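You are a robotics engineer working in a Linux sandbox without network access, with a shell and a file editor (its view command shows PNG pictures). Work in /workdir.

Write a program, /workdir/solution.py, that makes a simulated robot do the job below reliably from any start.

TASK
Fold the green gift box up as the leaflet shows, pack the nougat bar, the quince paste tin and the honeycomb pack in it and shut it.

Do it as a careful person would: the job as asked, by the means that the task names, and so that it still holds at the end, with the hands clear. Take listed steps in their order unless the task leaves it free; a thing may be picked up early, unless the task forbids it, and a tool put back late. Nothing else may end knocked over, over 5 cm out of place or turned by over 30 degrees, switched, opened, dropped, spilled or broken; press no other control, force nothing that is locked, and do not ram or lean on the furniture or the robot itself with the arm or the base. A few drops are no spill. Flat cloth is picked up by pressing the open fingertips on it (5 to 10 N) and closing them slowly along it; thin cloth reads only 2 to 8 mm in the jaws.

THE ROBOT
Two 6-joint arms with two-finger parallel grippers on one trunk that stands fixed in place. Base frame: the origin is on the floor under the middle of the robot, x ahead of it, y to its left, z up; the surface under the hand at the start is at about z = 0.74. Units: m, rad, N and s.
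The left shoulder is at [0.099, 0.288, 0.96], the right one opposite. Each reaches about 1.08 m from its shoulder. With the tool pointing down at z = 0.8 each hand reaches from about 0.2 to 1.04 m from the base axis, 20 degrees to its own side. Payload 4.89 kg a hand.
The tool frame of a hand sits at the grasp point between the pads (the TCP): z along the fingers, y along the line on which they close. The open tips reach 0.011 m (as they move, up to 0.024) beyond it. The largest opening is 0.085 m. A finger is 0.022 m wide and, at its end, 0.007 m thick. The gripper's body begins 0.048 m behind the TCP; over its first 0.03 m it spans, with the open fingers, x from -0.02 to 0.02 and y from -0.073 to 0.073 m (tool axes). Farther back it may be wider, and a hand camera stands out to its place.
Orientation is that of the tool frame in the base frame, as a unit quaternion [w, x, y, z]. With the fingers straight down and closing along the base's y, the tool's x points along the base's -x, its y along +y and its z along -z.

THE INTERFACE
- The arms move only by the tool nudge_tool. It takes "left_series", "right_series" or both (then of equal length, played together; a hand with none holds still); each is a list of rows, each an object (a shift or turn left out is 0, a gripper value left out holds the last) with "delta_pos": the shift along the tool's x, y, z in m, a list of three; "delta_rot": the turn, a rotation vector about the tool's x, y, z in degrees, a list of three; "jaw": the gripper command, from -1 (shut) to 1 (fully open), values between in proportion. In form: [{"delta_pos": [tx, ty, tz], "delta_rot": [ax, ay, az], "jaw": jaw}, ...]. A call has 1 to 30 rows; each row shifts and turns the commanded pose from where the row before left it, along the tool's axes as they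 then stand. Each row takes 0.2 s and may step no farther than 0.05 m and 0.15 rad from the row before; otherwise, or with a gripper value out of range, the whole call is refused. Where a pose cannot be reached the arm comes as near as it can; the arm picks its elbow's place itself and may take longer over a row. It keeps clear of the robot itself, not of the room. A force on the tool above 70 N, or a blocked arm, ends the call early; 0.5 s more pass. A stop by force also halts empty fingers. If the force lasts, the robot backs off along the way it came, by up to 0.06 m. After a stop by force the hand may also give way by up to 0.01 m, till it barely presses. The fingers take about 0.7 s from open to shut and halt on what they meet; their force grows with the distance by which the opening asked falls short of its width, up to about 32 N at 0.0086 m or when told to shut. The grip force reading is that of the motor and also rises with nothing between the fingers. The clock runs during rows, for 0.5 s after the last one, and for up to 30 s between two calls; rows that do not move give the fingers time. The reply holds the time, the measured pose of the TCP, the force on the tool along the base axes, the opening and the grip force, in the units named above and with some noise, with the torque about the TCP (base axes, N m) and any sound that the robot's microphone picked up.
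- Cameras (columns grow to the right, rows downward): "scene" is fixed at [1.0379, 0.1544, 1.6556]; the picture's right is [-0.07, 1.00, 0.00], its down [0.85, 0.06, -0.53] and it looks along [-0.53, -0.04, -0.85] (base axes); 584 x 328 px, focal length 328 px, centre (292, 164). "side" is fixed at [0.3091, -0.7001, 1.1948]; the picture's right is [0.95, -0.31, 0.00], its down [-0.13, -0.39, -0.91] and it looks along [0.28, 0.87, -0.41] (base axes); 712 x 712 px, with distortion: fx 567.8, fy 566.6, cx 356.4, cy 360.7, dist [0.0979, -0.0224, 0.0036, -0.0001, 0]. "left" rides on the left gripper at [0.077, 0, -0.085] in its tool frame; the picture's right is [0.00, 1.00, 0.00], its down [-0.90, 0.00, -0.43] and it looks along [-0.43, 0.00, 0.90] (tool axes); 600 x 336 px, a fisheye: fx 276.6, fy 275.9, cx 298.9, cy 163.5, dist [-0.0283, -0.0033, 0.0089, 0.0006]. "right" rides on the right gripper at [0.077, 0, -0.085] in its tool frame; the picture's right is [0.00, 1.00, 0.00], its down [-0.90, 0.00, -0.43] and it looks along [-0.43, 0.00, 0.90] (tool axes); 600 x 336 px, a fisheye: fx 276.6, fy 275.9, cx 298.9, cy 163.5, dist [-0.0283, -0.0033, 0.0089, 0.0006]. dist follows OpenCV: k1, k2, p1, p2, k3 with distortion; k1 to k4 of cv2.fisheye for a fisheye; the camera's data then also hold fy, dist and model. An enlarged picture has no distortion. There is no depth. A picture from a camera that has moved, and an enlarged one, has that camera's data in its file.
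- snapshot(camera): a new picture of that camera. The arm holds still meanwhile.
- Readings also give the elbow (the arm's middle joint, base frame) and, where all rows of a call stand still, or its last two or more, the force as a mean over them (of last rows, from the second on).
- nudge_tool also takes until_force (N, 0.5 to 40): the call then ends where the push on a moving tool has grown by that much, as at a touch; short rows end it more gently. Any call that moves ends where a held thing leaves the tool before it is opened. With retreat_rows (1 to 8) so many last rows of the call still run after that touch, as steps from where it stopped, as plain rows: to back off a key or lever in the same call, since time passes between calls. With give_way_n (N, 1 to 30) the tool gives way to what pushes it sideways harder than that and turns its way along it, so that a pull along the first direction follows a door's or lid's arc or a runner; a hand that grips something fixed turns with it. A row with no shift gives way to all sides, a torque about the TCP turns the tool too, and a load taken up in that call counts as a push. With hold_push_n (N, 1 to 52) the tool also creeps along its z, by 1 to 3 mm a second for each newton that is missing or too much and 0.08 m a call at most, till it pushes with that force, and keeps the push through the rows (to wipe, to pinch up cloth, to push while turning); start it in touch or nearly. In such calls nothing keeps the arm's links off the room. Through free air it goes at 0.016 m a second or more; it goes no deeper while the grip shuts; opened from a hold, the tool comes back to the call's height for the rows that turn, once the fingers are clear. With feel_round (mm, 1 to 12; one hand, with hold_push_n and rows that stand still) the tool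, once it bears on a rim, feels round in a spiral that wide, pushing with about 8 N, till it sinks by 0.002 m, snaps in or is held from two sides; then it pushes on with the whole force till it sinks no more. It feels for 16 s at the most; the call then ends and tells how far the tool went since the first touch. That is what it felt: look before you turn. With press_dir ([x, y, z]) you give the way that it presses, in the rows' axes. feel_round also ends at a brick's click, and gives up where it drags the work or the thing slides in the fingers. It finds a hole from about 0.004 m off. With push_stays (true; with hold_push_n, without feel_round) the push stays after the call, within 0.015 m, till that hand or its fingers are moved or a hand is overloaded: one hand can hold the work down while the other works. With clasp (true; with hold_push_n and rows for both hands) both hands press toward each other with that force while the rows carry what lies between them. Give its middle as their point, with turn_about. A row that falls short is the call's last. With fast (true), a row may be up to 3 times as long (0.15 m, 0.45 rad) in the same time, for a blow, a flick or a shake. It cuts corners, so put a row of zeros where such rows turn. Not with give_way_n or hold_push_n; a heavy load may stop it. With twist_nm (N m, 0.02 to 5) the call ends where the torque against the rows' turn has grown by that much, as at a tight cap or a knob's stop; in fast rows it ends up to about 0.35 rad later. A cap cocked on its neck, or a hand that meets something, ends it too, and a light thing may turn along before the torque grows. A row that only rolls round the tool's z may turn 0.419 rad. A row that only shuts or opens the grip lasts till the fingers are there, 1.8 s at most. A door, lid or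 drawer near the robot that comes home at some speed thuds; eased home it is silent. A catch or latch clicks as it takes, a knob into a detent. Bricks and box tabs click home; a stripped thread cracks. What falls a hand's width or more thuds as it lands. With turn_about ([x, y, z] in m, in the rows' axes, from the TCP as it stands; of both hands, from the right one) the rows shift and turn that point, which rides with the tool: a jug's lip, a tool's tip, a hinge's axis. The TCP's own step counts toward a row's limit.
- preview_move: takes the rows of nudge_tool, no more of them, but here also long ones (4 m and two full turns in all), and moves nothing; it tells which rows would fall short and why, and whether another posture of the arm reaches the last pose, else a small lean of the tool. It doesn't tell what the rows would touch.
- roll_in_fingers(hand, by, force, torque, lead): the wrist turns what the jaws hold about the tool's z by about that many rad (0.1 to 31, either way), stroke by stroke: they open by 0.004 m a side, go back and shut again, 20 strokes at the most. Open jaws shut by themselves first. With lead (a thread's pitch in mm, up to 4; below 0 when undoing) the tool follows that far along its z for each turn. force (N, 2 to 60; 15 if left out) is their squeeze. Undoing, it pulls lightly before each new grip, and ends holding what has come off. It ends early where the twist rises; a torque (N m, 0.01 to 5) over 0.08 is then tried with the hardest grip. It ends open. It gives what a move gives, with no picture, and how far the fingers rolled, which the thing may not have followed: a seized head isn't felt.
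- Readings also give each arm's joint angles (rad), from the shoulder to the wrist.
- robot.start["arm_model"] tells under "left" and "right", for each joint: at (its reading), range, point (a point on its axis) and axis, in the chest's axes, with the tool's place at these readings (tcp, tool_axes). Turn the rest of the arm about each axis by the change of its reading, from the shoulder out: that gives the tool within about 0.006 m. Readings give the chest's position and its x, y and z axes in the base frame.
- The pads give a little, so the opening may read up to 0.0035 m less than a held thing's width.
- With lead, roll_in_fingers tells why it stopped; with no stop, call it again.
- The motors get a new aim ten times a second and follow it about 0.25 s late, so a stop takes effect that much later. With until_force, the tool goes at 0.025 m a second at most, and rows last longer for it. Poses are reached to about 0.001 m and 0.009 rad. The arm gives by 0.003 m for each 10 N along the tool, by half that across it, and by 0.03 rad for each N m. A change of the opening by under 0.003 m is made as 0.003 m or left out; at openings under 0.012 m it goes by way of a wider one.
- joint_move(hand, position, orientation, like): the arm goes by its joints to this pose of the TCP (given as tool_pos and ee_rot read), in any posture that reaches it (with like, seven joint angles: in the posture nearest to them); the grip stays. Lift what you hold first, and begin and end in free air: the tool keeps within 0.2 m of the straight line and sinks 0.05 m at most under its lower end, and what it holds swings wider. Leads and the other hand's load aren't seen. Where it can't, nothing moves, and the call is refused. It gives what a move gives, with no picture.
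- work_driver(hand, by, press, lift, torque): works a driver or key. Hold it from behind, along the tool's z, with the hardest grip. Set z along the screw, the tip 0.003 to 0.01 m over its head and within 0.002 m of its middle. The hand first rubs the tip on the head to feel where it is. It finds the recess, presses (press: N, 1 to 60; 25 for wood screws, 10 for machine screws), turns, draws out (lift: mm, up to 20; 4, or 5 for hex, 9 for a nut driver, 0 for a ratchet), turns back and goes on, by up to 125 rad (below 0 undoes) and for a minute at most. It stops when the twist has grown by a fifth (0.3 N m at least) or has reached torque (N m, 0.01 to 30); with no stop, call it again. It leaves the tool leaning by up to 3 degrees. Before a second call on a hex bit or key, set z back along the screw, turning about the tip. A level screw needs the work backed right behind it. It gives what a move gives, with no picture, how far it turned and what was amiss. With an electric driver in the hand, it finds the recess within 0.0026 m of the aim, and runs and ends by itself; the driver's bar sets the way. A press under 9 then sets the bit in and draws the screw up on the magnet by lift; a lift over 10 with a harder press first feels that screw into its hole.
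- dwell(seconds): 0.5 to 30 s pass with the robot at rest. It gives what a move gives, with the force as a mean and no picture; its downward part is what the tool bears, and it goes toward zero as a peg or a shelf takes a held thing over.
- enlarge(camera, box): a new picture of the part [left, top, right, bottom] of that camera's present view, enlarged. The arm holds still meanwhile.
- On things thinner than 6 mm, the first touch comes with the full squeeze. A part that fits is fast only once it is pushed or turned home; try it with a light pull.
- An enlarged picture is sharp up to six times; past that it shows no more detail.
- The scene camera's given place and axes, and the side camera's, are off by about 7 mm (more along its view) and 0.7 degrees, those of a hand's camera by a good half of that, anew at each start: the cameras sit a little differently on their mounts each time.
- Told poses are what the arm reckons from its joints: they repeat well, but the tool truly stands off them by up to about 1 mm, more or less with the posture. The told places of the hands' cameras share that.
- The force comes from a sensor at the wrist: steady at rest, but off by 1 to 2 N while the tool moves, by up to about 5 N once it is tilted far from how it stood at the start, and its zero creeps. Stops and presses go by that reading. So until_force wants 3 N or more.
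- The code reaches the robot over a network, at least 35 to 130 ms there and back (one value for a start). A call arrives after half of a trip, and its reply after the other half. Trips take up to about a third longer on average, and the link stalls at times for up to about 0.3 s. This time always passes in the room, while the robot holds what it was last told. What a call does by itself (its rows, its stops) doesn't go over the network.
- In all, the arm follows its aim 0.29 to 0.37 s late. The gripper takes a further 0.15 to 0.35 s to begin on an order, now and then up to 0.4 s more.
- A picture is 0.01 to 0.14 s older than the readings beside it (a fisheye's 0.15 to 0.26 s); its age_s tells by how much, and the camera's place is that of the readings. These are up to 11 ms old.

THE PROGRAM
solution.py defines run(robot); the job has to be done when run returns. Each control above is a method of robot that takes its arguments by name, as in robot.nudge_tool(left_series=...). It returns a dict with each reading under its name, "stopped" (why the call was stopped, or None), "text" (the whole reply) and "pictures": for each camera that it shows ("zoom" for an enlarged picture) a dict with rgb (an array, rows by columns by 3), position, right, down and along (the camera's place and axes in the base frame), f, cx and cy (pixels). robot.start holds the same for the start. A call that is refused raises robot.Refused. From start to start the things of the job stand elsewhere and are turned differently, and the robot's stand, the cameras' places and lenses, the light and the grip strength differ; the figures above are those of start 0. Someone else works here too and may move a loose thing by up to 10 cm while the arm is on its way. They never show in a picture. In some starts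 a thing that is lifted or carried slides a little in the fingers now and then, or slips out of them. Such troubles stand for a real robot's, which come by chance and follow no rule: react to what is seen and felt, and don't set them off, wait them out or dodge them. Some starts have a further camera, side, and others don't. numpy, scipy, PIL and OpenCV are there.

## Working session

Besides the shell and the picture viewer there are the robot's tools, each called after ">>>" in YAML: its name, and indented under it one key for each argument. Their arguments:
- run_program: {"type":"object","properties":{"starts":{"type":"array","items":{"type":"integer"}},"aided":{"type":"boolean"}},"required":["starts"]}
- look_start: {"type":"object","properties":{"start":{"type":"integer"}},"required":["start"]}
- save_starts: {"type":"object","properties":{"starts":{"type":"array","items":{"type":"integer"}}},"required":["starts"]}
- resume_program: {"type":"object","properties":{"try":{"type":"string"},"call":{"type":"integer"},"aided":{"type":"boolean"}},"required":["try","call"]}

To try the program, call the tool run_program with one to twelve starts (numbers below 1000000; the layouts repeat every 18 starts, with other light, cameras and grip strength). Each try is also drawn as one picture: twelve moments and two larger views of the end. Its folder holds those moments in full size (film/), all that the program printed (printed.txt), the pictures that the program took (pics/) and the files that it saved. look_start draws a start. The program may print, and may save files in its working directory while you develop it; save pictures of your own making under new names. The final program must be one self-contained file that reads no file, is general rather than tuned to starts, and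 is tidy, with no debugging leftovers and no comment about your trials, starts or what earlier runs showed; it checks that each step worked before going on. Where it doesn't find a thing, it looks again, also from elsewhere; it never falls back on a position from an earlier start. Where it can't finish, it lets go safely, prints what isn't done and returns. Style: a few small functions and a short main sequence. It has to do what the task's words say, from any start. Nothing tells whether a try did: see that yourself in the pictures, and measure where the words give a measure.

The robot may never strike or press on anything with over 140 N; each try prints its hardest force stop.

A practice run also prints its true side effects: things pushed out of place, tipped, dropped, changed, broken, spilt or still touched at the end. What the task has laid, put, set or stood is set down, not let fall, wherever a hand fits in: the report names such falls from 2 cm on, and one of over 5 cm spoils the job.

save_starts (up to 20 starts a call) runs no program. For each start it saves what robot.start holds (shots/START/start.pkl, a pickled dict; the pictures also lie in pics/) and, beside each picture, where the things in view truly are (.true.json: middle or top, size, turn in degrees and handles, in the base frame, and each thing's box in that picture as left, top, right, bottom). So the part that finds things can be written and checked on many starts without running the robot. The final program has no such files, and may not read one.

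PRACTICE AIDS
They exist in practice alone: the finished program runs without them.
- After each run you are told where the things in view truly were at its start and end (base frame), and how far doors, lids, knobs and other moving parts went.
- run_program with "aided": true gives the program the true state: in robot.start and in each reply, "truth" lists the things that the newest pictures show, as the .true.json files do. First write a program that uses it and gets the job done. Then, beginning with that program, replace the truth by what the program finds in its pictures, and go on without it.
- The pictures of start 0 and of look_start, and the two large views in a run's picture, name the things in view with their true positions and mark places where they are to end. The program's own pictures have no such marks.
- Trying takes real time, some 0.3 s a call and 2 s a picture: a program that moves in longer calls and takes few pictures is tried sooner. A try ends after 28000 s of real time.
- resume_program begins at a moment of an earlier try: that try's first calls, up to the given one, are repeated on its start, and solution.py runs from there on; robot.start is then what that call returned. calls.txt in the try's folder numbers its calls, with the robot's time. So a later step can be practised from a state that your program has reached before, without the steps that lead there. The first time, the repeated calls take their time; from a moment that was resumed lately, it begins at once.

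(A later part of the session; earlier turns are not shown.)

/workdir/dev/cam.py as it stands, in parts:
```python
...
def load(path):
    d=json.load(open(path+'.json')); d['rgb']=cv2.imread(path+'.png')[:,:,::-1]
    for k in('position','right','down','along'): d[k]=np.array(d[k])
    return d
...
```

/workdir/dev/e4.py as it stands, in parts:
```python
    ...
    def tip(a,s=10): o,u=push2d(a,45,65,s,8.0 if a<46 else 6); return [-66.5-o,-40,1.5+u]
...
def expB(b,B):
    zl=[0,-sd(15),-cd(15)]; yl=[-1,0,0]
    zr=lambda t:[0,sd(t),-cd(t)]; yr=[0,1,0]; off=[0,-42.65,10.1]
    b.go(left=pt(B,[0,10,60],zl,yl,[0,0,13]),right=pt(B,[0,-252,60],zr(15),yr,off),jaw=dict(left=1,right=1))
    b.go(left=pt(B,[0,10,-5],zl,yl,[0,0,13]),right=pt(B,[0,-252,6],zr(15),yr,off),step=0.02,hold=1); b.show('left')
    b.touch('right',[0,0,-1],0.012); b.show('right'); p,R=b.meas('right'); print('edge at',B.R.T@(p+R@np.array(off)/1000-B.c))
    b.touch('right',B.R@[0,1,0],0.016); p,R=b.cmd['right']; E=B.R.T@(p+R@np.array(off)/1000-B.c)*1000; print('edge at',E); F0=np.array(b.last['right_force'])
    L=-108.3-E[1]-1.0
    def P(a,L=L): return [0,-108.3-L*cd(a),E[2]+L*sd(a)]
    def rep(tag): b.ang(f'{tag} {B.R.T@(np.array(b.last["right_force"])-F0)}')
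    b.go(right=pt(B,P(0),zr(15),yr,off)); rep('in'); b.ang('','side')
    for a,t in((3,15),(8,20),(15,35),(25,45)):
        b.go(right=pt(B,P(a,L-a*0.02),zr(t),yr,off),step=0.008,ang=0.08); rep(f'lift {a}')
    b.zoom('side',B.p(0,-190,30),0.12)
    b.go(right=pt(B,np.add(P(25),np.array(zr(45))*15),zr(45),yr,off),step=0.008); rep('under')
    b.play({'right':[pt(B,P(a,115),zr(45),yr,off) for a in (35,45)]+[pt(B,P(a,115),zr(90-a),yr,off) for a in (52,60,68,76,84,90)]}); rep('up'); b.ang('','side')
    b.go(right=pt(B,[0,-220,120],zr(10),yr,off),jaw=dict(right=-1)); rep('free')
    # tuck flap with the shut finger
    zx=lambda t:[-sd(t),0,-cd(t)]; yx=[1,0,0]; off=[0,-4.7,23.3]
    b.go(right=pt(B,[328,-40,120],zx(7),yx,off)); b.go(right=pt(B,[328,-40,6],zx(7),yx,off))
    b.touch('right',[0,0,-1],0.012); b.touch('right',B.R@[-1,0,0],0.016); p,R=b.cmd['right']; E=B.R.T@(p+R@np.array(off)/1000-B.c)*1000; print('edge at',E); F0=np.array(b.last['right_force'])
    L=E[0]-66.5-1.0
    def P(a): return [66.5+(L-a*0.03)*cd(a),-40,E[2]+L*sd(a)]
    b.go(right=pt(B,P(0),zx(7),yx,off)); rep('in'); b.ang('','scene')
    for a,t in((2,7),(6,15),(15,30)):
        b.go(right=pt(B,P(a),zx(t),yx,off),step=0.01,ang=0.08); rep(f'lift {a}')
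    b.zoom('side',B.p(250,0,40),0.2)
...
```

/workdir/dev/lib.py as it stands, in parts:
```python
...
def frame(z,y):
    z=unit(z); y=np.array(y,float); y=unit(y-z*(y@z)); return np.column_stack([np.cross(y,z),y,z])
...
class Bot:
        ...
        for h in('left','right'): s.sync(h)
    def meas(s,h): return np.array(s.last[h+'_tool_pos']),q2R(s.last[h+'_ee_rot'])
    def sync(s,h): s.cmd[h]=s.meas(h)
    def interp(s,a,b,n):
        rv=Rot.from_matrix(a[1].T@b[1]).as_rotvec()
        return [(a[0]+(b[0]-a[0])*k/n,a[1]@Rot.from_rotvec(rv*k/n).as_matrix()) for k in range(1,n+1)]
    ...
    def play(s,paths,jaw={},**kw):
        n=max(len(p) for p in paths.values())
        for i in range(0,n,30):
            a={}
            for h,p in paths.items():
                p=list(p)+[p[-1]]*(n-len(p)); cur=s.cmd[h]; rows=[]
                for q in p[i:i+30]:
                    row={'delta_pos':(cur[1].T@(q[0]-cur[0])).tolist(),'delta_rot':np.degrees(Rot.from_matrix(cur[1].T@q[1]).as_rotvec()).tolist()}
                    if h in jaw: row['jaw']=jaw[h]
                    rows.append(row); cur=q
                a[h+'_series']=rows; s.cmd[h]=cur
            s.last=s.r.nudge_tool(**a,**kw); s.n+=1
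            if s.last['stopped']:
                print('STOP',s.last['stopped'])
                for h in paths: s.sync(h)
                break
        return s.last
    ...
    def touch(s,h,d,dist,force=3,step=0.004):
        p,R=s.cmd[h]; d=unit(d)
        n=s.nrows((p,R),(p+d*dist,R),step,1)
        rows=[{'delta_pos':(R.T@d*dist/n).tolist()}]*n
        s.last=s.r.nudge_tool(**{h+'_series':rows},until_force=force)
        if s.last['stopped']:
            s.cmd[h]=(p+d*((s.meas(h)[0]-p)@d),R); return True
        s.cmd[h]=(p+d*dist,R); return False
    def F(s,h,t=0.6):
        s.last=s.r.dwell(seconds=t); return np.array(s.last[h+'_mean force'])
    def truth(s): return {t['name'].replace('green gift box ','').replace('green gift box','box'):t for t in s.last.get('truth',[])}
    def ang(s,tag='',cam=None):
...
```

```bash
mkdir -p /workdir/dev/rep && cd /workdir && cat > dev/sim.py <<'EOF'
"""Local replica: floating compliant 2F-85 grippers + creased blank."""
import mujoco, numpy as np, pickle, json, cv2, copy
from scipy.spatial.transform import Rotation as Rot
TZ=0.74
def q2R(q): return Rot.from_quat([q[1],q[2],q[3],q[0]]).as_matrix()
def R2q(R): x,y,z,w=Rot.from_matrix(R).as_quat(); return np.array([w,x,y,z])
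def S(*v): return ' '.join('%.6g'%x for x in np.ravel(v))
def mm(*v): return S(np.ravel(v)/1000)
def rect(x0,x1,y0,y1): return [(x0,y0),(x1,y0),(x1,y1),(x0,y1)]
def panels():
    P=[('box',None,None,None,rect(-66.5,66.5,-108.3,108.3),0)]
    P.append(('front wall','box',(-66.5,0),(0,1,0),rect(-131.5,-66.5,-105,105),210))
    P.append(('back wall','box',(66.5,0),(0,-1,0),rect(66.5,131.5,-105,105),210))
    P.append(('lid','back wall',(131.5,0),(0,-1,0),rect(131.5,261.3,-97.4,97.4),195))
    arc=[(297.5+22*np.sin(a),70+22*np.cos(a)) for a in np.linspace(0,np.pi/2,4)]
    P.append(('tuck flap','lid',(261.3,0),(0,-1,0),[(261.3,92)]+arc+[(x,-y) for x,y in arc[::-1]]+[(261.3,-92)],184))
    for n,s in(('left',1),('right',-1)):
        f=lambda L,sx=1:[(sx*x,s*y) for x,y in L]
        ear=[(69,105),(130,105),(126,141),(113,166.5),(72,166.5),(69,163.5)]
        P.append((n+' front ear','front wall',(-100,s*105),(s,0,0),f(ear,-1),61))
        P.append((n+' back ear','back wall',(100,s*105),(s,0,0),f(ear),61))
        P.append((n+' outer wall','box',(0,s*108.3),(s,0,0),f(rect(-68,68,108.3,173.3)),133))
        P.append((n+' wall top',n+' outer wall',(0,s*173.3),(s,0,0),f(rect(-64,64,173.3,180.1)),128))
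        P.append((n+' inner wall',n+' wall top',(0,s*180.1),(s,0,0),f([(-64,180.1),(64,180.1),(61,243.0),(-61,243.0)]),128))
        P.append((n+' lid wing','lid',(195,s*97.4),(s,0,0),f([(134,97.4),(136,108),(143,120),(160,137),(200,152.5),(235,152.5),(255,97.4)]),121))
    return P
PAN=panels()
GOODS={'nougat bar':((150,52,18),'.7 .1 .12',0.15),'quince paste tin':((95,55,18),'.85 .7 .15',0.11),'honeycomb pack':((85,55,18),'.9 .9 .88',0.09)}
def box_xml(c,yaw,mu):
    meshes=[]
    def body(name):
        n,par,piv,ax,poly,L=[p for p in PAN if p[0]==name][0]; poly=np.array(poly,float)
        o=np.array(piv if piv else (0,0),float)
        pp=[p for p in PAN if p[0]==par]; po=np.array(pp[0][2] if pp and pp[0][2] else (0,0),float)
        area=abs(np.sum(poly[:,0]*np.roll(poly[:,1],1)-poly[:,1]*np.roll(poly[:,0],1)))/2e6
        if par is None: x=f'<body name="{n}" pos="{S(c[0],c[1],TZ+.0015)}" euler="0 0 {np.radians(yaw)}"><freejoint name="box"/>'
        else: x=f'<body name="{n}" pos="{mm(*(o-po),0)}"><joint name="{n}" axis="{S(ax)}" damping="{0.003*L/100}" armature="2e-5" stiffness="1" frictionloss="{0.055*L/210}" solimpfriction=".995 .999 .001" solreffriction=".004 1" range="-1.6 3.1"/>'
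        q=poly-o; col={'box':'.25 .55 .35'}.get(n,'.45 .75 .4' if 'ear' in n or 'wing' in n or 'tuck' in n else '.2 .6 .55' if 'inner' in n else '.3 .62 .4')
        a=f'name="{n}" class="card" rgba="{col} 1" mass="{area*0.48}" friction="{mu}"'
        if len(q)==4 and 'inner' not in n: x+=f'<geom {a} type="box" pos="{mm(*q.mean(0),0)}" size="{mm(*np.ptp(q,axis=0)/2,1.5)}"/>'
        else:
            meshes.append(f'<mesh name="{n}" vertex="{mm([[*v,z] for v in q for z in(-1.5,1.5)])}"/>'); x+=f'<geom {a} type="mesh" mesh="{n}"/>'
        return x+''.join(body(p[0]) for p in PAN if p[1]==n)+'</body>'
    return body('box'),''.join(meshes)
def bar(name,a,b,hx,ht):
    a,b=np.array(a,float),np.array(b,float); d=b-a
    return f'<geom name="{name}" class="grip" type="box" pos="{mm(0,*(a+b)/2)}" size="{mm(hx,ht,np.linalg.norm(d)/2)}" euler="{-np.arctan2(d[0],d[1])} 0 0"/>'
def grip_xml(h):
    def finger(s,q):
        n=f'{h}_{s}'
        return f'''<body quat="{q}" gravcomp="1"><body name="{n}_driver" pos="0 .0306 .0549" gravcomp="1"><joint name="{n}_d" axis="1 0 0" range="0 .9" armature=".005" damping=".1" solimplimit=".95 .99 .001" solreflimit=".005 1"/>{bar(n+'_driver',(0,0),(34,-6),9,7)}
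<body name="{n}_coupler" pos="0 .0315 -.0061" gravcomp="1"><joint name="{n}_c" axis="1 0 0" range="-1.57 0" armature=".001" solimplimit=".95 .99 .001" solreflimit=".005 1"/>{bar(n+'_coupler',(0,-3),(6.5,53),9,5.5)}</body></body>
<body name="{n}_spring" pos="0 .0132 .0609" gravcomp="1"><joint name="{n}_s" axis="1 0 0" range="-.2967 .9" armature=".001" stiffness=".05" springref="2.62" damping=".00125"/>{bar(n+'_link',(-3,-3),(40,47.5),19.5,6)}
<body name="{n}_follower" pos="0 .055 .0375" gravcomp="1"><joint name="{n}_f" axis="1 0 0" pos="0 -.018 .0065" range="-.8727 .8727" armature=".001"/>{bar(n+'_knuckle',(4,-3),(-21,9),13.5,6)}
<geom name="{n}_bracket" class="grip" type="mesh" mesh="bracket"/>
<geom name="{n}_pad" class="grip" type="mesh" mesh="pad" rgba=".1 .1 .1 1"/></body></body></body>'''
    b=-0.1393
    return f'''<body name="{h}_car" gravcomp="1"><freejoint name="{h}_car"/><inertial pos="0 0 0" mass="1e5" diaginertia="1e4 1e4 1e4"/>
<body name="{h}_tool" gravcomp="1"><inertial pos="0 0 0" mass="2" diaginertia=".02 .02 .02"/>
<joint name="{h}_x" type="slide" axis="1 0 0" stiffness="5500" damping="150"/><joint type="slide" axis="0 1 0" stiffness="5500" damping="150"/><joint type="slide" axis="0 0 1" stiffness="2700" damping="110"/>
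<joint axis="1 0 0" stiffness="33" damping="1.5"/><joint axis="0 1 0" stiffness="33" damping="1.5"/><joint axis="0 0 1" stiffness="33" damping="1.5"/>
<geom name="{h}_body" class="grip" type="cylinder" size=".0375 .022" pos="0 0 -.122"/><geom name="{h}_palm" class="grip" type="box" size=".030 .037 .018" pos="0 0 -.082"/>
<geom name="{h}_wrist" class="grip" type="cylinder" size=".042 .075" pos="0 0 -.22" rgba=".6 .62 .66 1"/>
<geom name="{h}_cam" class="grip" type="box" size=".017 .019 .016" pos=".083 0 -.098" euler="0 -.445 0" rgba=".3 .3 .45 1"/><geom name="{h}_stalk" class="grip" type="capsule" size=".008" fromto=".08 0 -.105 .035 0 -.14"/>
<geom name="{h}_back" class="grip" type="box" size=".012 .016 .02" pos="-.051 0 -.095"/>
<body pos="0 0 {b}" gravcomp="1">{finger('p','1 0 0 0')}{finger('m','0 0 0 1')}</body></body></body>'''
def build(lay,mu):
    bx,meshes=box_xml(lay['c'],lay['yaw'],mu)
    pad=[[x,y,z] for x in(-10.8,10.8) for y,z in((-25.5,13.5),(-18.5,13.5),(-18.5,48),(-20.3,51),(-25.5,51))]
    br=[[x,y,z] for x in(-7.5,7.5) for y,z in((-19,45),(-14.5,40),(-12.5,14),(-8,6),(-22,6))]
    g=''.join(f'<body name="{n}" pos="{S(*lay["goods"][n][:2],TZ+.009)}" euler="0 0 {np.radians(lay["goods"][n][2])}"><freejoint/><geom name="{n}" class="card" type="box" size="{mm(np.array(s)/2)}" rgba="{c} 1" mass="{m}" friction=".35"/></body>' for n,(s,c,m) in GOODS.items())
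    eq=''.join(f'<connect anchor="0 0 0" body1="{h}_{s}_follower" body2="{h}_{s}_coupler" solimp=".95 .99 .001" solref=".005 1"/>' for h in('left','right') for s in'pm')
    eq+=''.join(f'<joint joint1="{h}_p_d" joint2="{h}_m_d" solimp=".95 .99 .001" solref=".005 1"/>' for h in('left','right'))
    eq+=''.join(f'<connect name="lock_{h}" site1="{h}_tab" site2="{h}_slot" active="false" solref=".01 1" solimp=".99 .999 .001"/>' for h in('left','right'))
    for h,s in(('left',1),('right',-1)):
        bx=bx.replace(f'<geom name="{h} inner wall"',f'<site name="{h}_tab" pos="{mm(0,s*63.4,0)}"/><geom name="{h} inner wall"').replace('<geom name="box"',f'<site name="{h}_slot" pos="{mm(0,s*101.5,1.6)}"/><geom name="box"')
    xe=lay['xe']
    return f'''<mujoco><compiler angle="radian" autolimits="true"/><option timestep=".002" integrator="implicitfast" cone="elliptic" impratio="10"/>
<default><geom solref=".004 1" solimp=".99 .999 .0005"/><default class="card"><geom contype="1" conaffinity="7"/></default><default class="grip"><geom friction=".6" mass=".02" rgba=".25 .25 .27 1" contype="2" conaffinity="5"/></default></default>
<asset>{meshes}<mesh name="pad" vertex="{mm(pad)}"/><mesh name="bracket" vertex="{mm(br)}"/></asset>
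<worldbody><geom name="table" type="box" pos="{xe+.4} 0 {TZ-.015}" size=".4 .7 .015" rgba=".6 .45 .3 1" friction=".35" contype="4" conaffinity="3"/><geom name="floor" type="plane" size="3 3 1" rgba=".75 .75 .75 1" contype="4" conaffinity="3"/>
<geom name="leaflet" type="box" pos="{xe+.56} 0 {TZ+.125}" size=".003 .22 .135" euler="0 .3 0" rgba=".9 .9 .95 1" contype="4" conaffinity="3"/>
<geom name="stand" type="box" pos=".06 0 .77" size=".11 .55 .03" rgba=".2 .2 .25 1" contype="4" conaffinity="3"/>
{bx}{g}{grip_xml('left').replace('class="grip"','class="grip" contype="10" conaffinity="21"')}{grip_xml('right').replace('class="grip"','class="grip" contype="18" conaffinity="13"')}</worldbody>
<equality>{eq}</equality><actuator>{''.join(f'<position name="{h}_{s}" joint="{h}_{s}_d" kp="20" kv="1" forcerange="-1.5 1.5"/>' for h in('left','right') for s in 'pm')}</actuator></mujoco>'''
XE=[.35,.49,.41,.43,.46,.39,.54,.41,.40,.40,.51,.51,.53,.55,.49,.45,.40,.39]
def layout(s):
    T={}
    import glob
    for f in glob.glob(f'/workdir/shots/{s}/pics/*.true.json'):
        for t in json.load(open(f))['things']: T[t['name']]=t
    lid=T['green gift box lid']['centre']; c=T['green gift box']['centre']
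    return dict(c=c[:2],yaw=np.degrees(np.arctan2(lid[1]-c[1],lid[0]-c[0])),xe=XE[s],goods={n:(*T[n]['centre'][:2],T[n]['yaw']) for n in GOODS},start=s)
class Arm:
    def __init__(s,m):
        k=[0,1,3,4,5,6]; s.q0=np.array(m['at'])[k]; s.rng=np.array(m['range'])[k]; s.pt=np.array(m['point'])[k]+[0,0,.96]; s.ax=np.array(m['axis'])[k]
        s.ax/=np.linalg.norm(s.ax,axis=1)[:,None]; s.tcp=np.array(m['tcp'])+[0,0,.96]; s.R0=Rot.from_matrix(np.array(m['tool_axes']).T).as_matrix(); s.q=s.q0.copy()
    def fk(s,q):
        R=np.eye(3); t=np.zeros(3); pts=[]; axs=[]
        for p,a,d in zip(s.pt,s.ax,q-s.q0):
            pts.append(R@p+t); axs.append(R@a); Q=cv2.Rodrigues(a*d)[0]; t=R@(p-Q@p)+t; R=R@Q
        return R@s.tcp+t,R@s.R0,np.array(pts),np.array(axs)
    def ik(s,p,R,q=None):
        q=(s.q if q is None else q).copy()
        for i in range(25):
            P,Q,pts,axs=s.fk(q); e=np.r_[p-P,cv2.Rodrigues(R@Q.T)[0].ravel()*.3]
            if np.abs(e).max()<2e-4: break
            J=np.vstack([np.cross(axs,P-pts).T,axs.T*.3]); dq=J.T@np.linalg.solve(J@J.T+1e-4*np.eye(6),e)
            q=np.clip(q+dq*min(1,.3/np.abs(dq).max()),s.rng[:,0],s.rng[:,1])
        return q,np.linalg.norm(e)
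    def caps(s,q):
        P,R,p,a=s.fk(q); w3=P-R[:,2]*.242; sh=p[0]+a[1]*((p[1]-p[0])@a[1])*-1
        return [('upper',sh,p[2]+(sh-p[0]),.055),('fore',p[2],p[3],.045),('w1',p[3],p[4],.05),('w2',p[4],w3,.048),('w3',w3+R[:,2]*-.02,P-R[:,2]*.10,.043)]
def segd(a,b,c,d):
    t=np.linspace(0,1,9)[:,None]; A=a+(b-a)*t; u=d-c; k=np.clip((A-c)@u/(u@u),0,1)[:,None]
    return np.linalg.norm(A-c-k*u,axis=1).min()
class Refused(Exception): pass
H=('left','right')
class Robot:
    Refused=Refused
    def __init__(s,lay,mu=.35,scale=1.,back=.32,noise=0.,seed=0):
        s.lay=lay; s.m=m=mujoco.MjModel.from_xml_string(build(lay,mu)); s.d=d=mujoco.MjData(m); s.rng=np.random.default_rng(seed); s.noise=noise
        st=pickle.load(open(f'/workdir/shots/{lay["start"]}/start.pkl','rb')); s.arm={h:Arm(st['arm_model'][h]) for h in H}; s.st={k:st[k] for k in('arm_model','chest position','chest axes')}
        s.cmd={h:(np.array(st[h+'_tool_pos']),q2R(st[h+'_ee_rot'])) for h in H}; s.jaw={h:1. for h in H}; s.drv={h:0. for h in H}
        s.hn=[p[0] for p in PAN[1:]]; s.hj=np.array([m.joint(n).id for n in s.hn]); s.hq=m.jnt_qposadr[s.hj]; s.hL=np.array([p[5] for p in PAN[1:]])/210*scale; s.hmax=np.zeros(len(s.hn)); s.back=back
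        s.car={h:(m.joint(h+'_car').qposadr[0],m.joint(h+'_car').dofadr[0]) for h in H}; s.tq={h:m.joint(h+'_x').qposadr[0] for h in H}
        s.aim={h:(s.cmd[h][0].copy(),s.cmd[h][1].copy()) for h in H}
        for h in H: a=s.car[h][0]; d.qpos[a:a+7]=np.r_[s.cmd[h][0],R2q(s.cmd[h][1])]
        s.gn=[m.geom(i).name for i in range(m.ngeom)]; s.touch={}; s.warn={}; s.frames=[]; s.film=None; s.sounds=[]; s.calls=0; s.npic=0; s.lockF=8.
        s.crease(); s.advance(.1); s.start=s.reply(); s.start.update(s.st)
    def crease(s):
        th=s.d.qpos[s.hq]; s.hmax=mx=np.maximum(s.hmax,th); a=np.degrees(mx)
        T=np.interp(a,[0,14,30,180],[.275,.275,.19,.185])*s.hL; ref=s.back*mx*np.clip((a-12)/16,0,1)
        k=T/np.maximum(mx-ref,np.radians(14)*(a<14)+1e-3); k=np.where(th<-.2,k*.2/np.abs(th-1e-9),k)
        s.m.jnt_stiffness[s.hj]=k; s.m.qpos_spring[s.hq]=ref
        s.d.xfrc_applied[:]=0
        for h in H:
            e=s.m.equality('lock_'+h).id; v=s.d.site(h+'_tab').xpos-s.d.site(h+'_slot').xpos; n=np.linalg.norm(v)
            if not s.d.eq_active[e] and n<.002 and s.d.time>.05: s.d.eq_active[e]=1; s.sounds.append('click')
    def advance(s,T,until=None):
        """aim follows cmd linearly over T"""
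        d=s.d; n=max(1,int(round(T/.01))); a0=dict(s.aim)
        vel={h:((s.cmd[h][0]-a0[h][0])/(n*.01),cv2.Rodrigues(a0[h][1].T@s.cmd[h][1])[0].ravel()/(n*.01)) for h in H}
        qs={h:R2q(a0[h][1]) for h in H}; stop=None
        for i in range(n):
            for j,h in enumerate(H):
                a,b=s.car[h]; q=qs[h].copy(); mujoco.mju_quatIntegrate(q,vel[h][1],i*.01)
                d.qpos[a:a+3]=a0[h][0]+vel[h][0]*i*.01; d.qpos[a+3:a+7]=q; d.qvel[b:b+3]=vel[h][0]; d.qvel[b+3:b+6]=vel[h][1]
                w=(s.jaw[h]+1)/2*.0853; tgt=.86 if s.jaw[h]<=-.999 else np.arcsin(.0370/.0575)-np.arcsin((w/2-.00565)/.0575)
                now=d.qpos[s.m.joint(h+'_p_d').qposadr[0]]; s.drv[h]=np.clip(s.drv[h]+np.clip(tgt-s.drv[h],-.0115,.0115),now-.25,now+.25); d.ctrl[2*j:2*j+2]=s.drv[h]
            mujoco.mj_step(s.m,d,5); s.crease()
            if i%4==0: s.contacts()
            if s.film and d.time>=s.film[0]: s.film[0]+=s.film[1]; s.shot()
            if i%2==0:
                for h in H:
                    F=s.force(h,vel[h][0])
                    if np.linalg.norm(F)>70: stop='force'
                    if until and np.linalg.norm(vel[h][0])>1e-5 and -(F-until[1][h])@vel[h][0]/np.linalg.norm(vel[h][0])>until[0]: stop='touch'
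                if stop: break
        f=(i+1)*.01
        for h in H: s.aim[h]=(a0[h][0]+vel[h][0]*f,a0[h][1]@cv2.Rodrigues(vel[h][1]*f)[0])
        if stop: s.cmd=dict(s.aim)
        return stop
    def force(s,h,v=None):
        d=s.d; F=np.zeros(3); f=np.zeros(6); own=s.m.body(h+'_car').id; root=s.m.body_rootid[s.m.geom_bodyid]
        if d.ncon:
            g=d.contact.geom; r=root[g]==own
            for i in np.nonzero(r.any(1))[0]:
                mujoco.mj_contactForce(s.m,d,i,f); w=d.contact.frame[i].reshape(3,3).T@f[:3]; F+=w if r[i,1] else -w
        return F
    def contacts(s):
        d=s.d; f=np.zeros(6); acc={}
        for i,(a,b) in enumerate(d.contact.geom):
            A,B=s.gn[a],s.gn[b]
            if '_' not in A: A,B=B,A
            if '_' in A or 'leaflet' in(A,B) or (A in GOODS)!=(B in GOODS) and 'table' not in(A,B):
                mujoco.mj_contactForce(s.m,d,i,f)
                k=(A.replace('_p_','_').replace('_m_','_'),B); acc[k]=acc.get(k,0)+f[0]
        for k,v in acc.items():
            if v>.05: s.touch[k]=max(s.touch.get(k,0),v)
    def check_arms(s):
        C={}
        for h in H:
            A=s.arm[h]; A.q,e=A.ik(*s.cmd[h]); C[h]=A.caps(A.q)
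            if e>.002: s.warn['reach '+h]=(round(e,3),s.cmd[h][0].round(3).tolist(),A.q.round(2).tolist())
            if abs(np.sin(A.q[4]))<.25: s.warn['singular '+h]=A.q.round(2).tolist()
            for n,a,b,r in C[h][1:4]:
                for p in(a,b):
                    if p[2]-r<TZ+.02 and p[0]+r>s.lay['xe'] or p[2]-r<.82 and p[0]-r<.18: s.warn[f'low {h} {n}']=p.round(3).tolist()
                    if p[0]+r>s.lay['xe']+.52+(p[2]-r-TZ)*.3 and p[2]-r<TZ+.28 and abs(p[1])-r<.25: s.warn[f'leaflet {h} {n}']=p.round(3).tolist()
            for n,a,b,r in C[h][3:]:
                for n2,a2,b2,r2 in C[h][:1+(n=='w3')]:
                    if segd(a,b,a2,b2)-r-r2<.01: s.warn[f'self {h} {n} {n2}']=A.q.round(2).tolist()
        for n,a,b,r in C['left']:
            for n2,a2,b2,r2 in C['right']:
                g=segd(a,b,a2,b2)-r-r2
                if g<.03: s.warn[f'arms {n}-{n2}']=min(round(g,3),s.warn.get(f'arms {n}-{n2}',1))
    def width(s,h):
        f=lambda k:s.d.body(f'{h}_{k}_follower').xpos+s.d.body(f'{h}_{k}_follower').xmat.reshape(3,3)@[0,-.0255,.032]
        return float((f('p')-f('m'))@s.d.body(h+'_tool').xmat.reshape(3,3)[:,1])
    def angles(s): return dict(zip(s.hn,np.degrees(s.d.qpos[s.hq])))
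    def truth(s):
        T=[]
        for n in['box']+list(GOODS):
            b=s.d.body(n); R=b.xmat.reshape(3,3); yaw=np.degrees(np.arctan2(R[1,0],R[0,0]))
            T.append(dict(name='green gift box' if n=='box' else n,centre=b.xpos.round(4).tolist(),yaw=round(yaw-90*(n=='box'),1),tilt=round(np.degrees(np.arccos(min(1,R[2,2]))),1)))
        return T+[dict(name='green gift box '+n,now=a) for n,a in s.angles().items()]
    def reply(s,stop=None):
        r=dict(t=round(s.d.time,2),stopped=stop,text=' '.join(s.sounds),pictures={},truth=s.truth()); s.sounds=[]; s.calls+=1
        for h in H:
            b=s.d.body(h+'_tool'); F=s.force(h)+s.noise*s.rng.normal(size=3)
            r.update({h+'_tool_pos':b.xpos.round(4).tolist(),h+'_ee_rot':b.xquat.round(4).tolist(),h+'_force':F.round(1).tolist(),h+'_mean force':F.round(2).tolist(),h+'_width':round(s.width(h),4),h+'_joint angles':np.insert(s.arm[h].q,2,0).tolist(),h+'_torque':[0,0,0],h+'_gripper_force':0})
        return r
    def nudge_tool(s,left_series=None,right_series=None,until_force=None,fast=False):
        ser={h:v for h,v in zip(H,(left_series,right_series)) if v}; n={len(v) for v in ser.values()}
        if len(n)!=1 or max(n)>30: raise Refused('rows')
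        for v in ser.values():
            for r in v:
                dr=np.radians(r.get('delta_rot',[0,0,0])); k=3 if fast else 1
                if np.linalg.norm(r.get('delta_pos',[0]))>.05*k or np.linalg.norm(dr)>(.15*k if np.abs(dr[:2]).max()>1e-6 else .419) or abs(r.get('jaw',0))>1: raise Refused(f'row {r}')
        until=(until_force,{h:s.force(h) for h in H}) if until_force else None; stop=None
        for i in range(max(n)):
            T=.2
            for h,v in ser.items():
                r=v[i]; p,R=s.cmd[h]; dp=np.array(r.get('delta_pos',[0,0,0.]),float); dr=np.radians(np.array(r.get('delta_rot',[0,0,0.]),float))
                s.cmd[h]=(p+R@dp,R@cv2.Rodrigues(dr)[0])
                if 'jaw' in r:
                    if not dp.any() and not dr.any() and r['jaw']!=s.jaw[h]: T=max(T,.25+abs(r['jaw']-s.jaw[h])*.35)
                    s.jaw[h]=r['jaw']
                if until: T=max(T,np.linalg.norm(dp)/.025)
            s.check_arms(); stop=s.advance(T,until)
            if stop: break
        s.advance(.5); return s.reply(stop)
    def dwell(s,seconds): s.advance(seconds); return s.reply()
    def snapshot(s,camera): s.npic+=1; return s.reply()
    def enlarge(s,camera,box): s.npic+=1; return s.reply()
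    def render(s,eye,at,W=320,Hh=240,fov=40):
        eye,at=np.array(eye,float),np.array(at,float); z=at-eye; z/=np.linalg.norm(z); x=np.cross(z,[0,0,1] if abs(z[2])<.999 else[1,0,0]); x/=np.linalg.norm(x); y=np.cross(z,x)
        f=W/2/np.tan(np.radians(fov/2)); u,v=np.meshgrid(np.arange(W)-W/2,np.arange(Hh)-Hh/2); V=(u[...,None]*x+v[...,None]*y)/f+z; V/=np.linalg.norm(V,axis=2)[...,None]
        n=W*Hh; g=np.zeros(n,np.int32); dist=np.zeros(n); N=np.zeros(3*n)
        mujoco.mj_multiRay(s.m,s.d,eye,V.ravel(),None,True,s.m.body('world').id-1,g,dist,N,n,10)
        N=N.reshape(-1,3); c=s.m.geom_rgba[g,:3]*(.62+.38*(N@[-.35,.45,.82]))[:,None]; c[g<0]=1
        im=(np.clip(c,0,1)*255).astype(np.uint8).reshape(Hh,W,3); G=g.reshape(Hh,W); D=dist.reshape(Hh,W); e=np.zeros((Hh,W),bool)
        e[1:]|=G[1:]!=G[:-1]; e[:,1:]|=G[:,1:]!=G[:,:-1]; im[e]=(im[e]*.55).astype(np.uint8)
        return im[:,:,::-1].copy()
    view=[(-.45,-.5,.42)]
    def shot(s,tag=''):
        c=s.d.body('box').xpos+[0,0,.06]
        for v in s.view:
            im=s.render(c+v[:3],c+(v[3:6] if len(v)>3 else(0,0,0)),fov=v[6] if len(v)>6 else 42); cv2.putText(im,f'{s.d.time:.1f} {tag}',(3,12),0,.42,(0,0,200),1); s.frames.append(im)
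    def sheet(s,path='/workdir/pics/rep.png',cols=5):
        F=s.frames+[np.zeros_like(s.frames[0])]*(-len(s.frames)%cols)
        cv2.imwrite(path,np.vstack([np.hstack(F[i:i+cols]) for i in range(0,len(F),cols)]))
    def status(s,tag=''):
        ab=lambda n:''.join(w[0] for w in n.split()).upper() if ' ' in n else n; T=s.truth()[0]
        print(f'[{s.d.time:.0f}s] {tag} |',' '.join(f'{ab(n)}={a:.0f}' for n,a in s.angles().items() if abs(a)>.6),'| box',T['centre'],round(T['yaw']+90,1),T['tilt'],*[f'LOCK{h[0]}' for h in H if s.d.eq_active[s.m.equality('lock_'+h).id]])
        if s.touch: print('     touch:',', '.join(f"{a.replace('left','L').replace('right','R')}~{ab(b) if '_' not in b else b} {v:.1f}" for (a,b),v in s.touch.items()))
        if s.warn: print('     WARN',s.warn)
        s.touch={}; s.warn={}
if __name__=='__main__':
    import time
    t=time.time(); r=Robot(layout(0)); print(time.time()-t)
    for j in(1,0,-.5,-1):
        t=time.time(); o=r.nudge_tool(left_series=[{'jaw':j}]); b=r.d.body('left_p_follower'); tip=b.xpos+b.xmat.reshape(3,3)@[0,-.0255,.051]
        print(j,o['left_width'],o['left_tool_pos'][2]-tip[2],o['t'],time.time()-t)
    t=time.time(); r.view=[(-.45,-.5,.62),(-.3,.35,.25,.15,.35,.28,40)]; r.shot(); print(time.time()-t); r.nudge_tool(left_series=[{'jaw':1}]); r.shot(); r.status(); r.sheet(cols=4)
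EOF
python3 dev/sim.py
```

```text
0.024225234985351562
1 0.0848 0.010350143711540305 0.8 0.04724478721618652
0 0.0414 0.021351636140871655 1.9 0.07415294647216797
-0.5 0.0197 0.02319659802594365 2.82 0.06070232391357422
-1 -0.0094 0.022503104336102142 3.74 0.06013798713684082
0.05398297309875488
[5s]  |  | box [0.45, 0.082, 0.7415] 5.8 0.0
```

```bash
cd /workdir && python3 - <<'EOF'
import re
s=open('dev/sim.py').read()
s=s.replace("<equality>{eq}</equality>","<contact><pair geom1=\"left_p_pad\" geom2=\"left_m_pad\" solref=\".004 1\" solimp=\".99 .999 .0005\"/><pair geom1=\"right_p_pad\" geom2=\"right_m_pad\" solref=\".004 1\" solimp=\".99 .999 .0005\"/></contact><equality>{eq}</equality>")
s=s.replace("if v>.05: s.touch","if v>.05 and k[0][:5]!=k[1][:5] or v>.05 and '_' not in k[1]: s.touch")
open('dev/sim.py','w').write(s)
EOF
python3 dev/sim.py
```

```text
0.02354717254638672
1 0.0848 0.010350143711540305 0.8 0.051088571548461914
0 0.0414 0.021351636140871655 1.9 0.07844233512878418
-0.5 0.0197 0.02319659802594365 2.82 0.06610798835754395
-1 0.0006 0.02324359061763448 3.74 0.06771254539489746
0.05780386924743652
[5s]  |  | box [0.45, 0.082, 0.7415] 5.8 0.0
```

View /workdir/pics/rep.png

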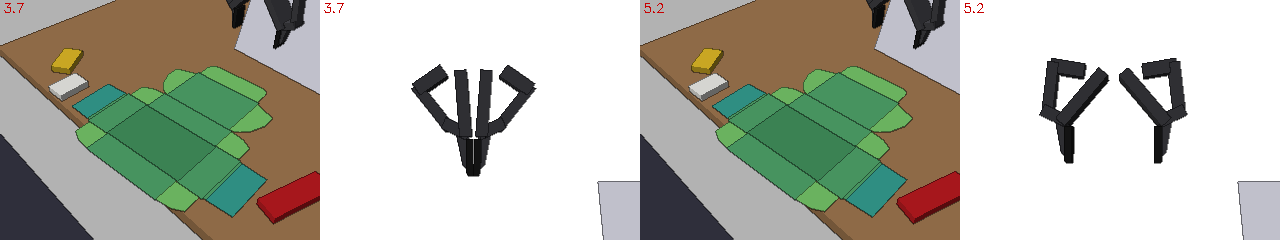

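```bash
cd /workdir && python3 - <<'EOF'
s=open('dev/sim.py').read()
s=s.replace("""<geom name="{h}_body" class""","""<body gravcomp="1"><geom name="{h}_body" class""").replace("""pos="-.051 0 -.095"/>""","""pos="-.051 0 -.095"/></body>""")
open('dev/sim.py','w').write(s)
EOF
python3 dev/sim.py; python3 - <<'EOF'
import cv2,glob,numpy as np
a=cv2.imread('/workdir/pics/rep.png'); b=cv2.imread('/workdir/start0/pics/000_side.png')[60:300,260:500]
print(sorted(glob.glob('/workdir/runs/00[34]*/pics/*.png')))
cv2.imwrite('/workdir/pics/rep.png',np.hstack([a,b]))
EOF
```

```text
0.021040678024291992
1 0.0848 0.010349902942328848 0.8 0.0489346981048584
0 0.0414 0.021351579488757766 1.9 0.07565784454345703
-0.5 0.0197 0.023196603379590508 2.82 0.06292438507080078
-1 0.0006 0.02324217315410615 3.74 0.06385397911071777
0.05637001991271973
[5s]  |  | box [0.45, 0.082, 0.7415] 5.8 0.0
['/workdir/runs/003_start0/pics/000_left.png', '/workdir/runs/003_start0/pics/000_right.png', '/workdir/runs/003_start0/pics/000_scene.png', '/workdir/runs/003_start0/pics/000_side.png', '/workdir/runs/003_start0/pics/002_right.png', '/workdir/runs/003_start0/pics/003_zoom.png', '/workdir/runs/003_start0/pics/005_zoom.png', '/workdir/runs/003_start0/pics/008_zoom.png', '/workdir/runs/003_start0/pics/010_zoom.png', '/workdir/runs/003_start0/pics/012_zoom.png', '/workdir/runs/003_start0/pics/015_right.png', '/workdir/runs/003_start0/pics/016_zoom.png', '/workdir/runs/003_start0/pics/017_zoom.png', '/workdir/runs/003_start0/pics/018_side.png', '/workdir/runs/004_start0/pics/000_left.png', '/workdir/runs/004_start0/pics/000_right.png', '/workdir/runs/004_start0/pics/000_scene.png', '/workdir/runs/004_start0/pics/000_side.png']
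```

View /workdir/pics/rep.png

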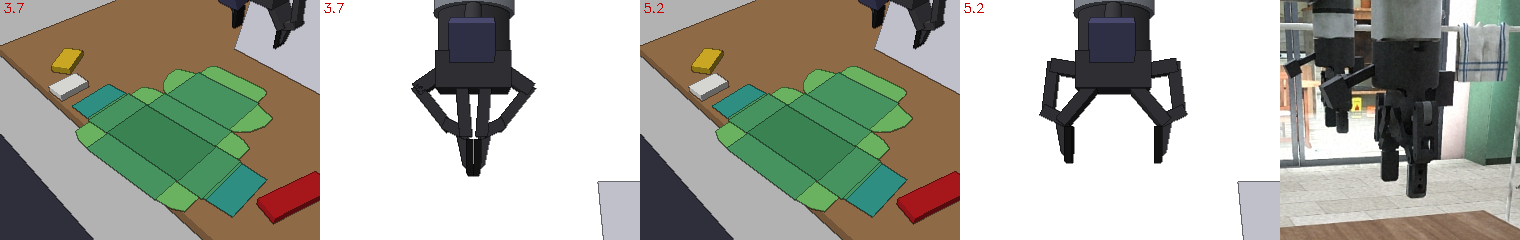

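```bash
mkdir -p /workdir/dev/src && cd /workdir && cat > dev/src/a_motion.py <<'EOF'
import re
from collections import namedtuple

import cv2
import numpy as np
from scipy.optimize import least_squares
from scipy.spatial.transform import Rotation

LEFT, RIGHT = 1, -1                       # a hand, and the sign of y on its side
NAME = {LEFT: "left", RIGHT: "right"}
DOWN = np.diag([-1.0, 1.0, -1.0])         # fingers down, closing along y
TIP = 23.3                                # shut fingertips beyond the TCP
FULL = 85.0                               # largest opening
GIVE_ALONG, GIVE_ACROSS = 0.37, 0.18      # the arm's give in mm per newton

Pose = namedtuple("Pose", "tip axes gap")


class Trouble(Exception):
    """A step has not worked and cannot be put right."""


def sin(degrees):
    return np.sin(np.radians(degrees))


def cos(degrees):
    return np.cos(np.radians(degrees))


def turn(x=0.0, y=0.0, z=0.0):
    """The matrix of a rotation vector given in degrees."""
    return Rotation.from_rotvec([x, y, z], degrees=True).as_matrix()


def wrap(degrees, period=360.0):
    return (degrees + period / 2) % period - period / 2


class Frame:
    """A place and heading on the table, with z up from its top."""

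    def __init__(self, x, y, z, yaw=0.0):
        self.origin = np.array([x, y, z], float)
        self.yaw = yaw
        self.axes = turn(z=yaw)

    def world(self, points):
        return self.origin + np.asarray(points, float) @ self.axes.T

    def local(self, points):
        return (np.asarray(points, float) - self.origin) @ self.axes

    def moved(self, x=0.0, y=0.0, yaw=0.0):
        return Frame(*self.world([x, y, 0]), self.yaw + yaw)

    def pose(self, x, y, z, lean=(0, 0), spin=0, gap=0):
        """Fingertips at x, y, z; the hand spun about the upright, then leant toward +x and +y."""
        axes = self.axes @ turn(-lean[1], lean[0]) @ turn(z=spin) @ DOWN
        return Pose(self.world([x, y, z]), axes, gap)


def shifted(pose, by):
    return pose._replace(tip=pose.tip + by)


def raised(pose, height):
    return shifted(pose, np.array([0, 0, height]))


def backed(pose, distance):
    return shifted(pose, -distance * pose.axes[:, 2])


class Arms:
    """Moves both hands through lists of poses and keeps the newest readings."""

    def __init__(self, robot):
        self.robot = robot
        self.reply = robot.start
        self.heard = ""
        self.aim = {hand: self.pose(hand)._replace(gap=FULL) for hand in NAME}

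    def read(self, hand, what):
        return np.array(self.reply[f"{NAME[hand]}_{what}"], float)

    def pose(self, hand):
        axes = Rotation.from_quat(np.roll(self.read(hand, "ee_rot"), -1)).as_matrix()
        tip = 1000 * self.read(hand, "tool_pos") + TIP * axes[:, 2]
        return Pose(tip, axes, 1000 * float(self.read(hand, "width")))

    def force(self, hand):
        return self.read(hand, "mean force" if f"{NAME[hand]}_mean force" in self.reply else "force")

    def call(self, control, **arguments):
        self.reply = getattr(self.robot, control)(**arguments)
        self.heard += self.reply["text"]
        return self.reply

    def wait(self, seconds=0.5):
        self.call("dwell", seconds=seconds)

    def move(self, paths, step=45.0, **options):
        """Plays {hand: poses}, pose by pose together, at `step` mm a row; True if nothing stopped it."""
        tracks = {hand: [self.aim[hand]] for hand in paths}
        for index in range(max(map(len, paths.values()))):
            goals = {hand: path[min(index, len(path) - 1)] for hand, path in paths.items()}
            count = max(rows_needed(tracks[hand][-1], goals[hand], step) for hand in paths)
            for hand, goal in goals.items():
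                start = tracks[hand][-1]
                tracks[hand] += [between(start, goal, k / count) for k in range(1, count + 1)]
        for first in range(0, len(next(iter(tracks.values()))) - 1, 30):
            parts = {hand: track[first:first + 31] for hand, track in tracks.items()}
            series = {NAME[hand] + "_series": list(map(row, part, part[1:])) for hand, part in parts.items()}
            stopped = self.call("nudge_tool", **series, **options)["stopped"]
            for hand, part in parts.items():
                self.aim[hand] = nearest_on(part, self.pose(hand)) if stopped else part[-1]
            if stopped:
                return False
        return True

    def go(self, paths, step=45.0):
        """As move, for a way on which nothing should stop the hands."""
        if not self.move(paths, step):
            raise Trouble(f"a move was stopped: {self.reply['stopped']}")


def centre(pose):
    return pose.tip - TIP * pose.axes[:, 2]


def turn_between(a, b):
    return Rotation.from_matrix(a.axes.T @ b.axes).as_rotvec(degrees=True)


def between(a, b, share):
    return Pose(a.tip + share * (b.tip - a.tip), a.axes @ turn(*share * turn_between(a, b)),
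                a.gap + share * (b.gap - a.gap))


def rows_needed(a, b, step):
    return int(np.ceil(max(1, np.linalg.norm(b.tip - a.tip) / step, np.linalg.norm(turn_between(a, b)) / 8.4)))


def row(a, b):
    return {"delta_pos": (a.axes.T @ (centre(b) - centre(a)) / 1000).tolist(),
            "delta_rot": turn_between(a, b).tolist(),
            "jaw": float(np.clip(2 * b.gap / FULL - 1, -1, 1))}


def nearest_on(track, pose):
    """The pose of a track at which a stopped hand stands."""
    fine = [between(a, b, share) for a, b in zip(track, track[1:]) for share in np.linspace(0, 1, 21)]
    return min(fine, key=lambda p: np.linalg.norm(p.tip - pose.tip) + np.linalg.norm(turn_between(p, pose)))


def pressing(pose, newtons):
    """The aim at which fingertips that touch at `pose` press straight down with that force."""
    along = pose.axes[:, 2]
    load = np.array([0, 0, -newtons])
    return shifted(pose, GIVE_ACROSS * load + (GIVE_ALONG - GIVE_ACROSS) * along * (along @ load))


EOF
cat > dev/src/c_fold.py <<'EOF'
CARD, WALL = 3.0, 65.0
HALF_X, HALF_Y = 66.5, 108.3
ABOVE = 130.0


def hold(arms, hand, box, x, y, newtons=20, lean=(0, 0), spin=0, others=None):
    """Pins the box's floor to the table with one hand."""
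    slope = np.hypot(*lean)
    touch = box.pose(x, y, CARD + 8 * sin(slope), lean, spin)
    arms.go({hand: [raised(touch, ABOVE), raised(touch, 8)], **(others or {})})
    arms.go({hand: [touch, pressing(touch, newtons)]}, step=8)
    return touch


def swing(hinge, angle, radius, behind, sense):
    """Distance and height of a point `behind` a flap that points along `sense` when flat."""
    return (hinge + sense * (radius * cos(angle) + behind * sin(angle)),
            CARD / 2 + radius * sin(angle) - behind * cos(angle))


def raise_back_wall(arms, box):
    tip_up = box.pose(-120, 45, -7, lean=(10, 10))
    ramp = (0, -45)
    outside = box.pose(278, -135, 14, ramp)
    arms.go({LEFT: [raised(tip_up, 80), raised(tip_up, 18)], RIGHT: [raised(outside, 80), outside]})
    arms.go({LEFT: [tip_up]}, step=5)
    dbg('see-saw')
    arms.go({RIGHT: [box.pose(278, -68, 14, ramp)]}, step=25)
    arms.go({LEFT: [raised(tip_up, 30)]}, step=10)
    dbg('under')
    touch = hold(arms, LEFT, box, -30, 30, lean=(-30, 0), spin=-90)
    dbg('held')

    def pusher(angle, radius, y=-68, lean=ramp):
        x, z = swing(HALF_X, angle, radius, 12, 1)
        return box.pose(x, y, z, lean)

    arms.go({RIGHT: [pusher(a, 212) for a in range(10, 61, 10)]}, step=25)
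    dbg('60')
    arms.go({RIGHT: [pusher(a, r, lean=(l, -45 + l)) for a, r, l in ((70, 205, 5), (80, 190, 10), (90, 165, 15), (100, 140, 20), (110, 115, 20), (120, 95, 20), (128, 80, 15))]}, step=25)
    dbg('128')
    arms.go({LEFT: [backed(touch, 8), box.pose(-60, 120, 30, (-30, 20), -90), box.pose(-60, 260, 100, (0, 10), -90)]})
    dbg('off')
    arms.go({RIGHT: [pusher(a, r, lean=(l, -20)) for a, r, l in ((140, 68, 10), (150, 62, 5), (160, 58, 0), (168, 58, 0))]}, step=12)
    dbg('168')
    arms.go({RIGHT: [pusher(a, 58, lean=(l, -20)) for a, l in ((150, 10), (130, 20), (110, 30), (90, 40))] + [box.pose(130, -200, 100, (20, -20))]}, step=20)
    dbg('released')


EOF
cat > dev/rep/h.py <<'EOF'
import sys,glob,pickle,time,numpy as np; sys.path.insert(0,'/workdir/dev')
import sim
np.set_printoptions(precision=1,suppress=True,linewidth=200)
G={}
def load(extra=''):
    for f in sorted(glob.glob('/workdir/dev/src/[a-y]_*.py')): exec(compile(open(f).read(),f,'exec'),G)
    return type('M',(),{k:(staticmethod(v) if callable(v) and not isinstance(v,type) else v) for k,v in G.items() if not k.startswith('__')})
def world(xe=.45,off=85,y=0.02,yaw=0,start=0,shots=True,view=None,**kw):
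    lay=dict(c=(xe+off/1000,y),yaw=yaw,xe=xe,start=start,goods={'nougat bar':(xe+.25,-.5,20),'quince paste tin':(xe+.1,.5,40),'honeycomb pack':(xe+.25,.5,0)})
    r=sim.Robot(lay,**kw)
    if view: r.view=view
    r.quiet=False
    def dbg(tag,*a):
        if r.quiet: return
        r.status(tag)
        if shots: r.shot(tag)
    G['dbg']=dbg
    return r,G['Arms'](r)
def true_box(r):
    t=r.truth()[0]; return G['Frame'](t['centre'][0]*1000,t['centre'][1]*1000,740,t['yaw']+90)
EOF
cat > dev/rep/t1.py <<'EOF'
from h import *
M=load(); r,arms=world(view=[(-.35,-.65,.42,.06,0,.03,46)])
M.raise_back_wall(arms,true_box(r)); r.sheet(cols=4)
EOF
cd dev/rep && time python3 t1.py
```

```text
[4s] see-saw | FW=-4 | box [0.5261, 0.0193, 0.7736] -0.5 22.1
     touch: L_pad~FW 5.8
[7s] under | FW=-2 RLW=2 | box [0.5095, 0.0378, 0.7417] 8.6 0.1
     touch: L_pad~FW 5.1, R_cam~RLW 0.9
[11s] held |  | box [0.5095, 0.0378, 0.7415] 8.6 0.0
     touch: L_pad~box 20.4
[14s] 60 |  | box [0.5097, 0.038, 0.7415] 8.5 0.0
     touch: L_pad~box 21.9
[17s] 128 |  | box [0.5098, 0.0382, 0.7415] 8.5 0.0
     touch: L_pad~box 16.0
[19s] off |  | box [0.5098, 0.0382, 0.7415] 8.5 0.0
[20s] 168 |  | box [0.5098, 0.0382, 0.7415] 8.5 0.0
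[24s] released |  | box [0.5098, 0.0382, 0.7415] 8.5 0.0
real	0m3.516s
user	0m3.233s
sys	0m0.198s
```

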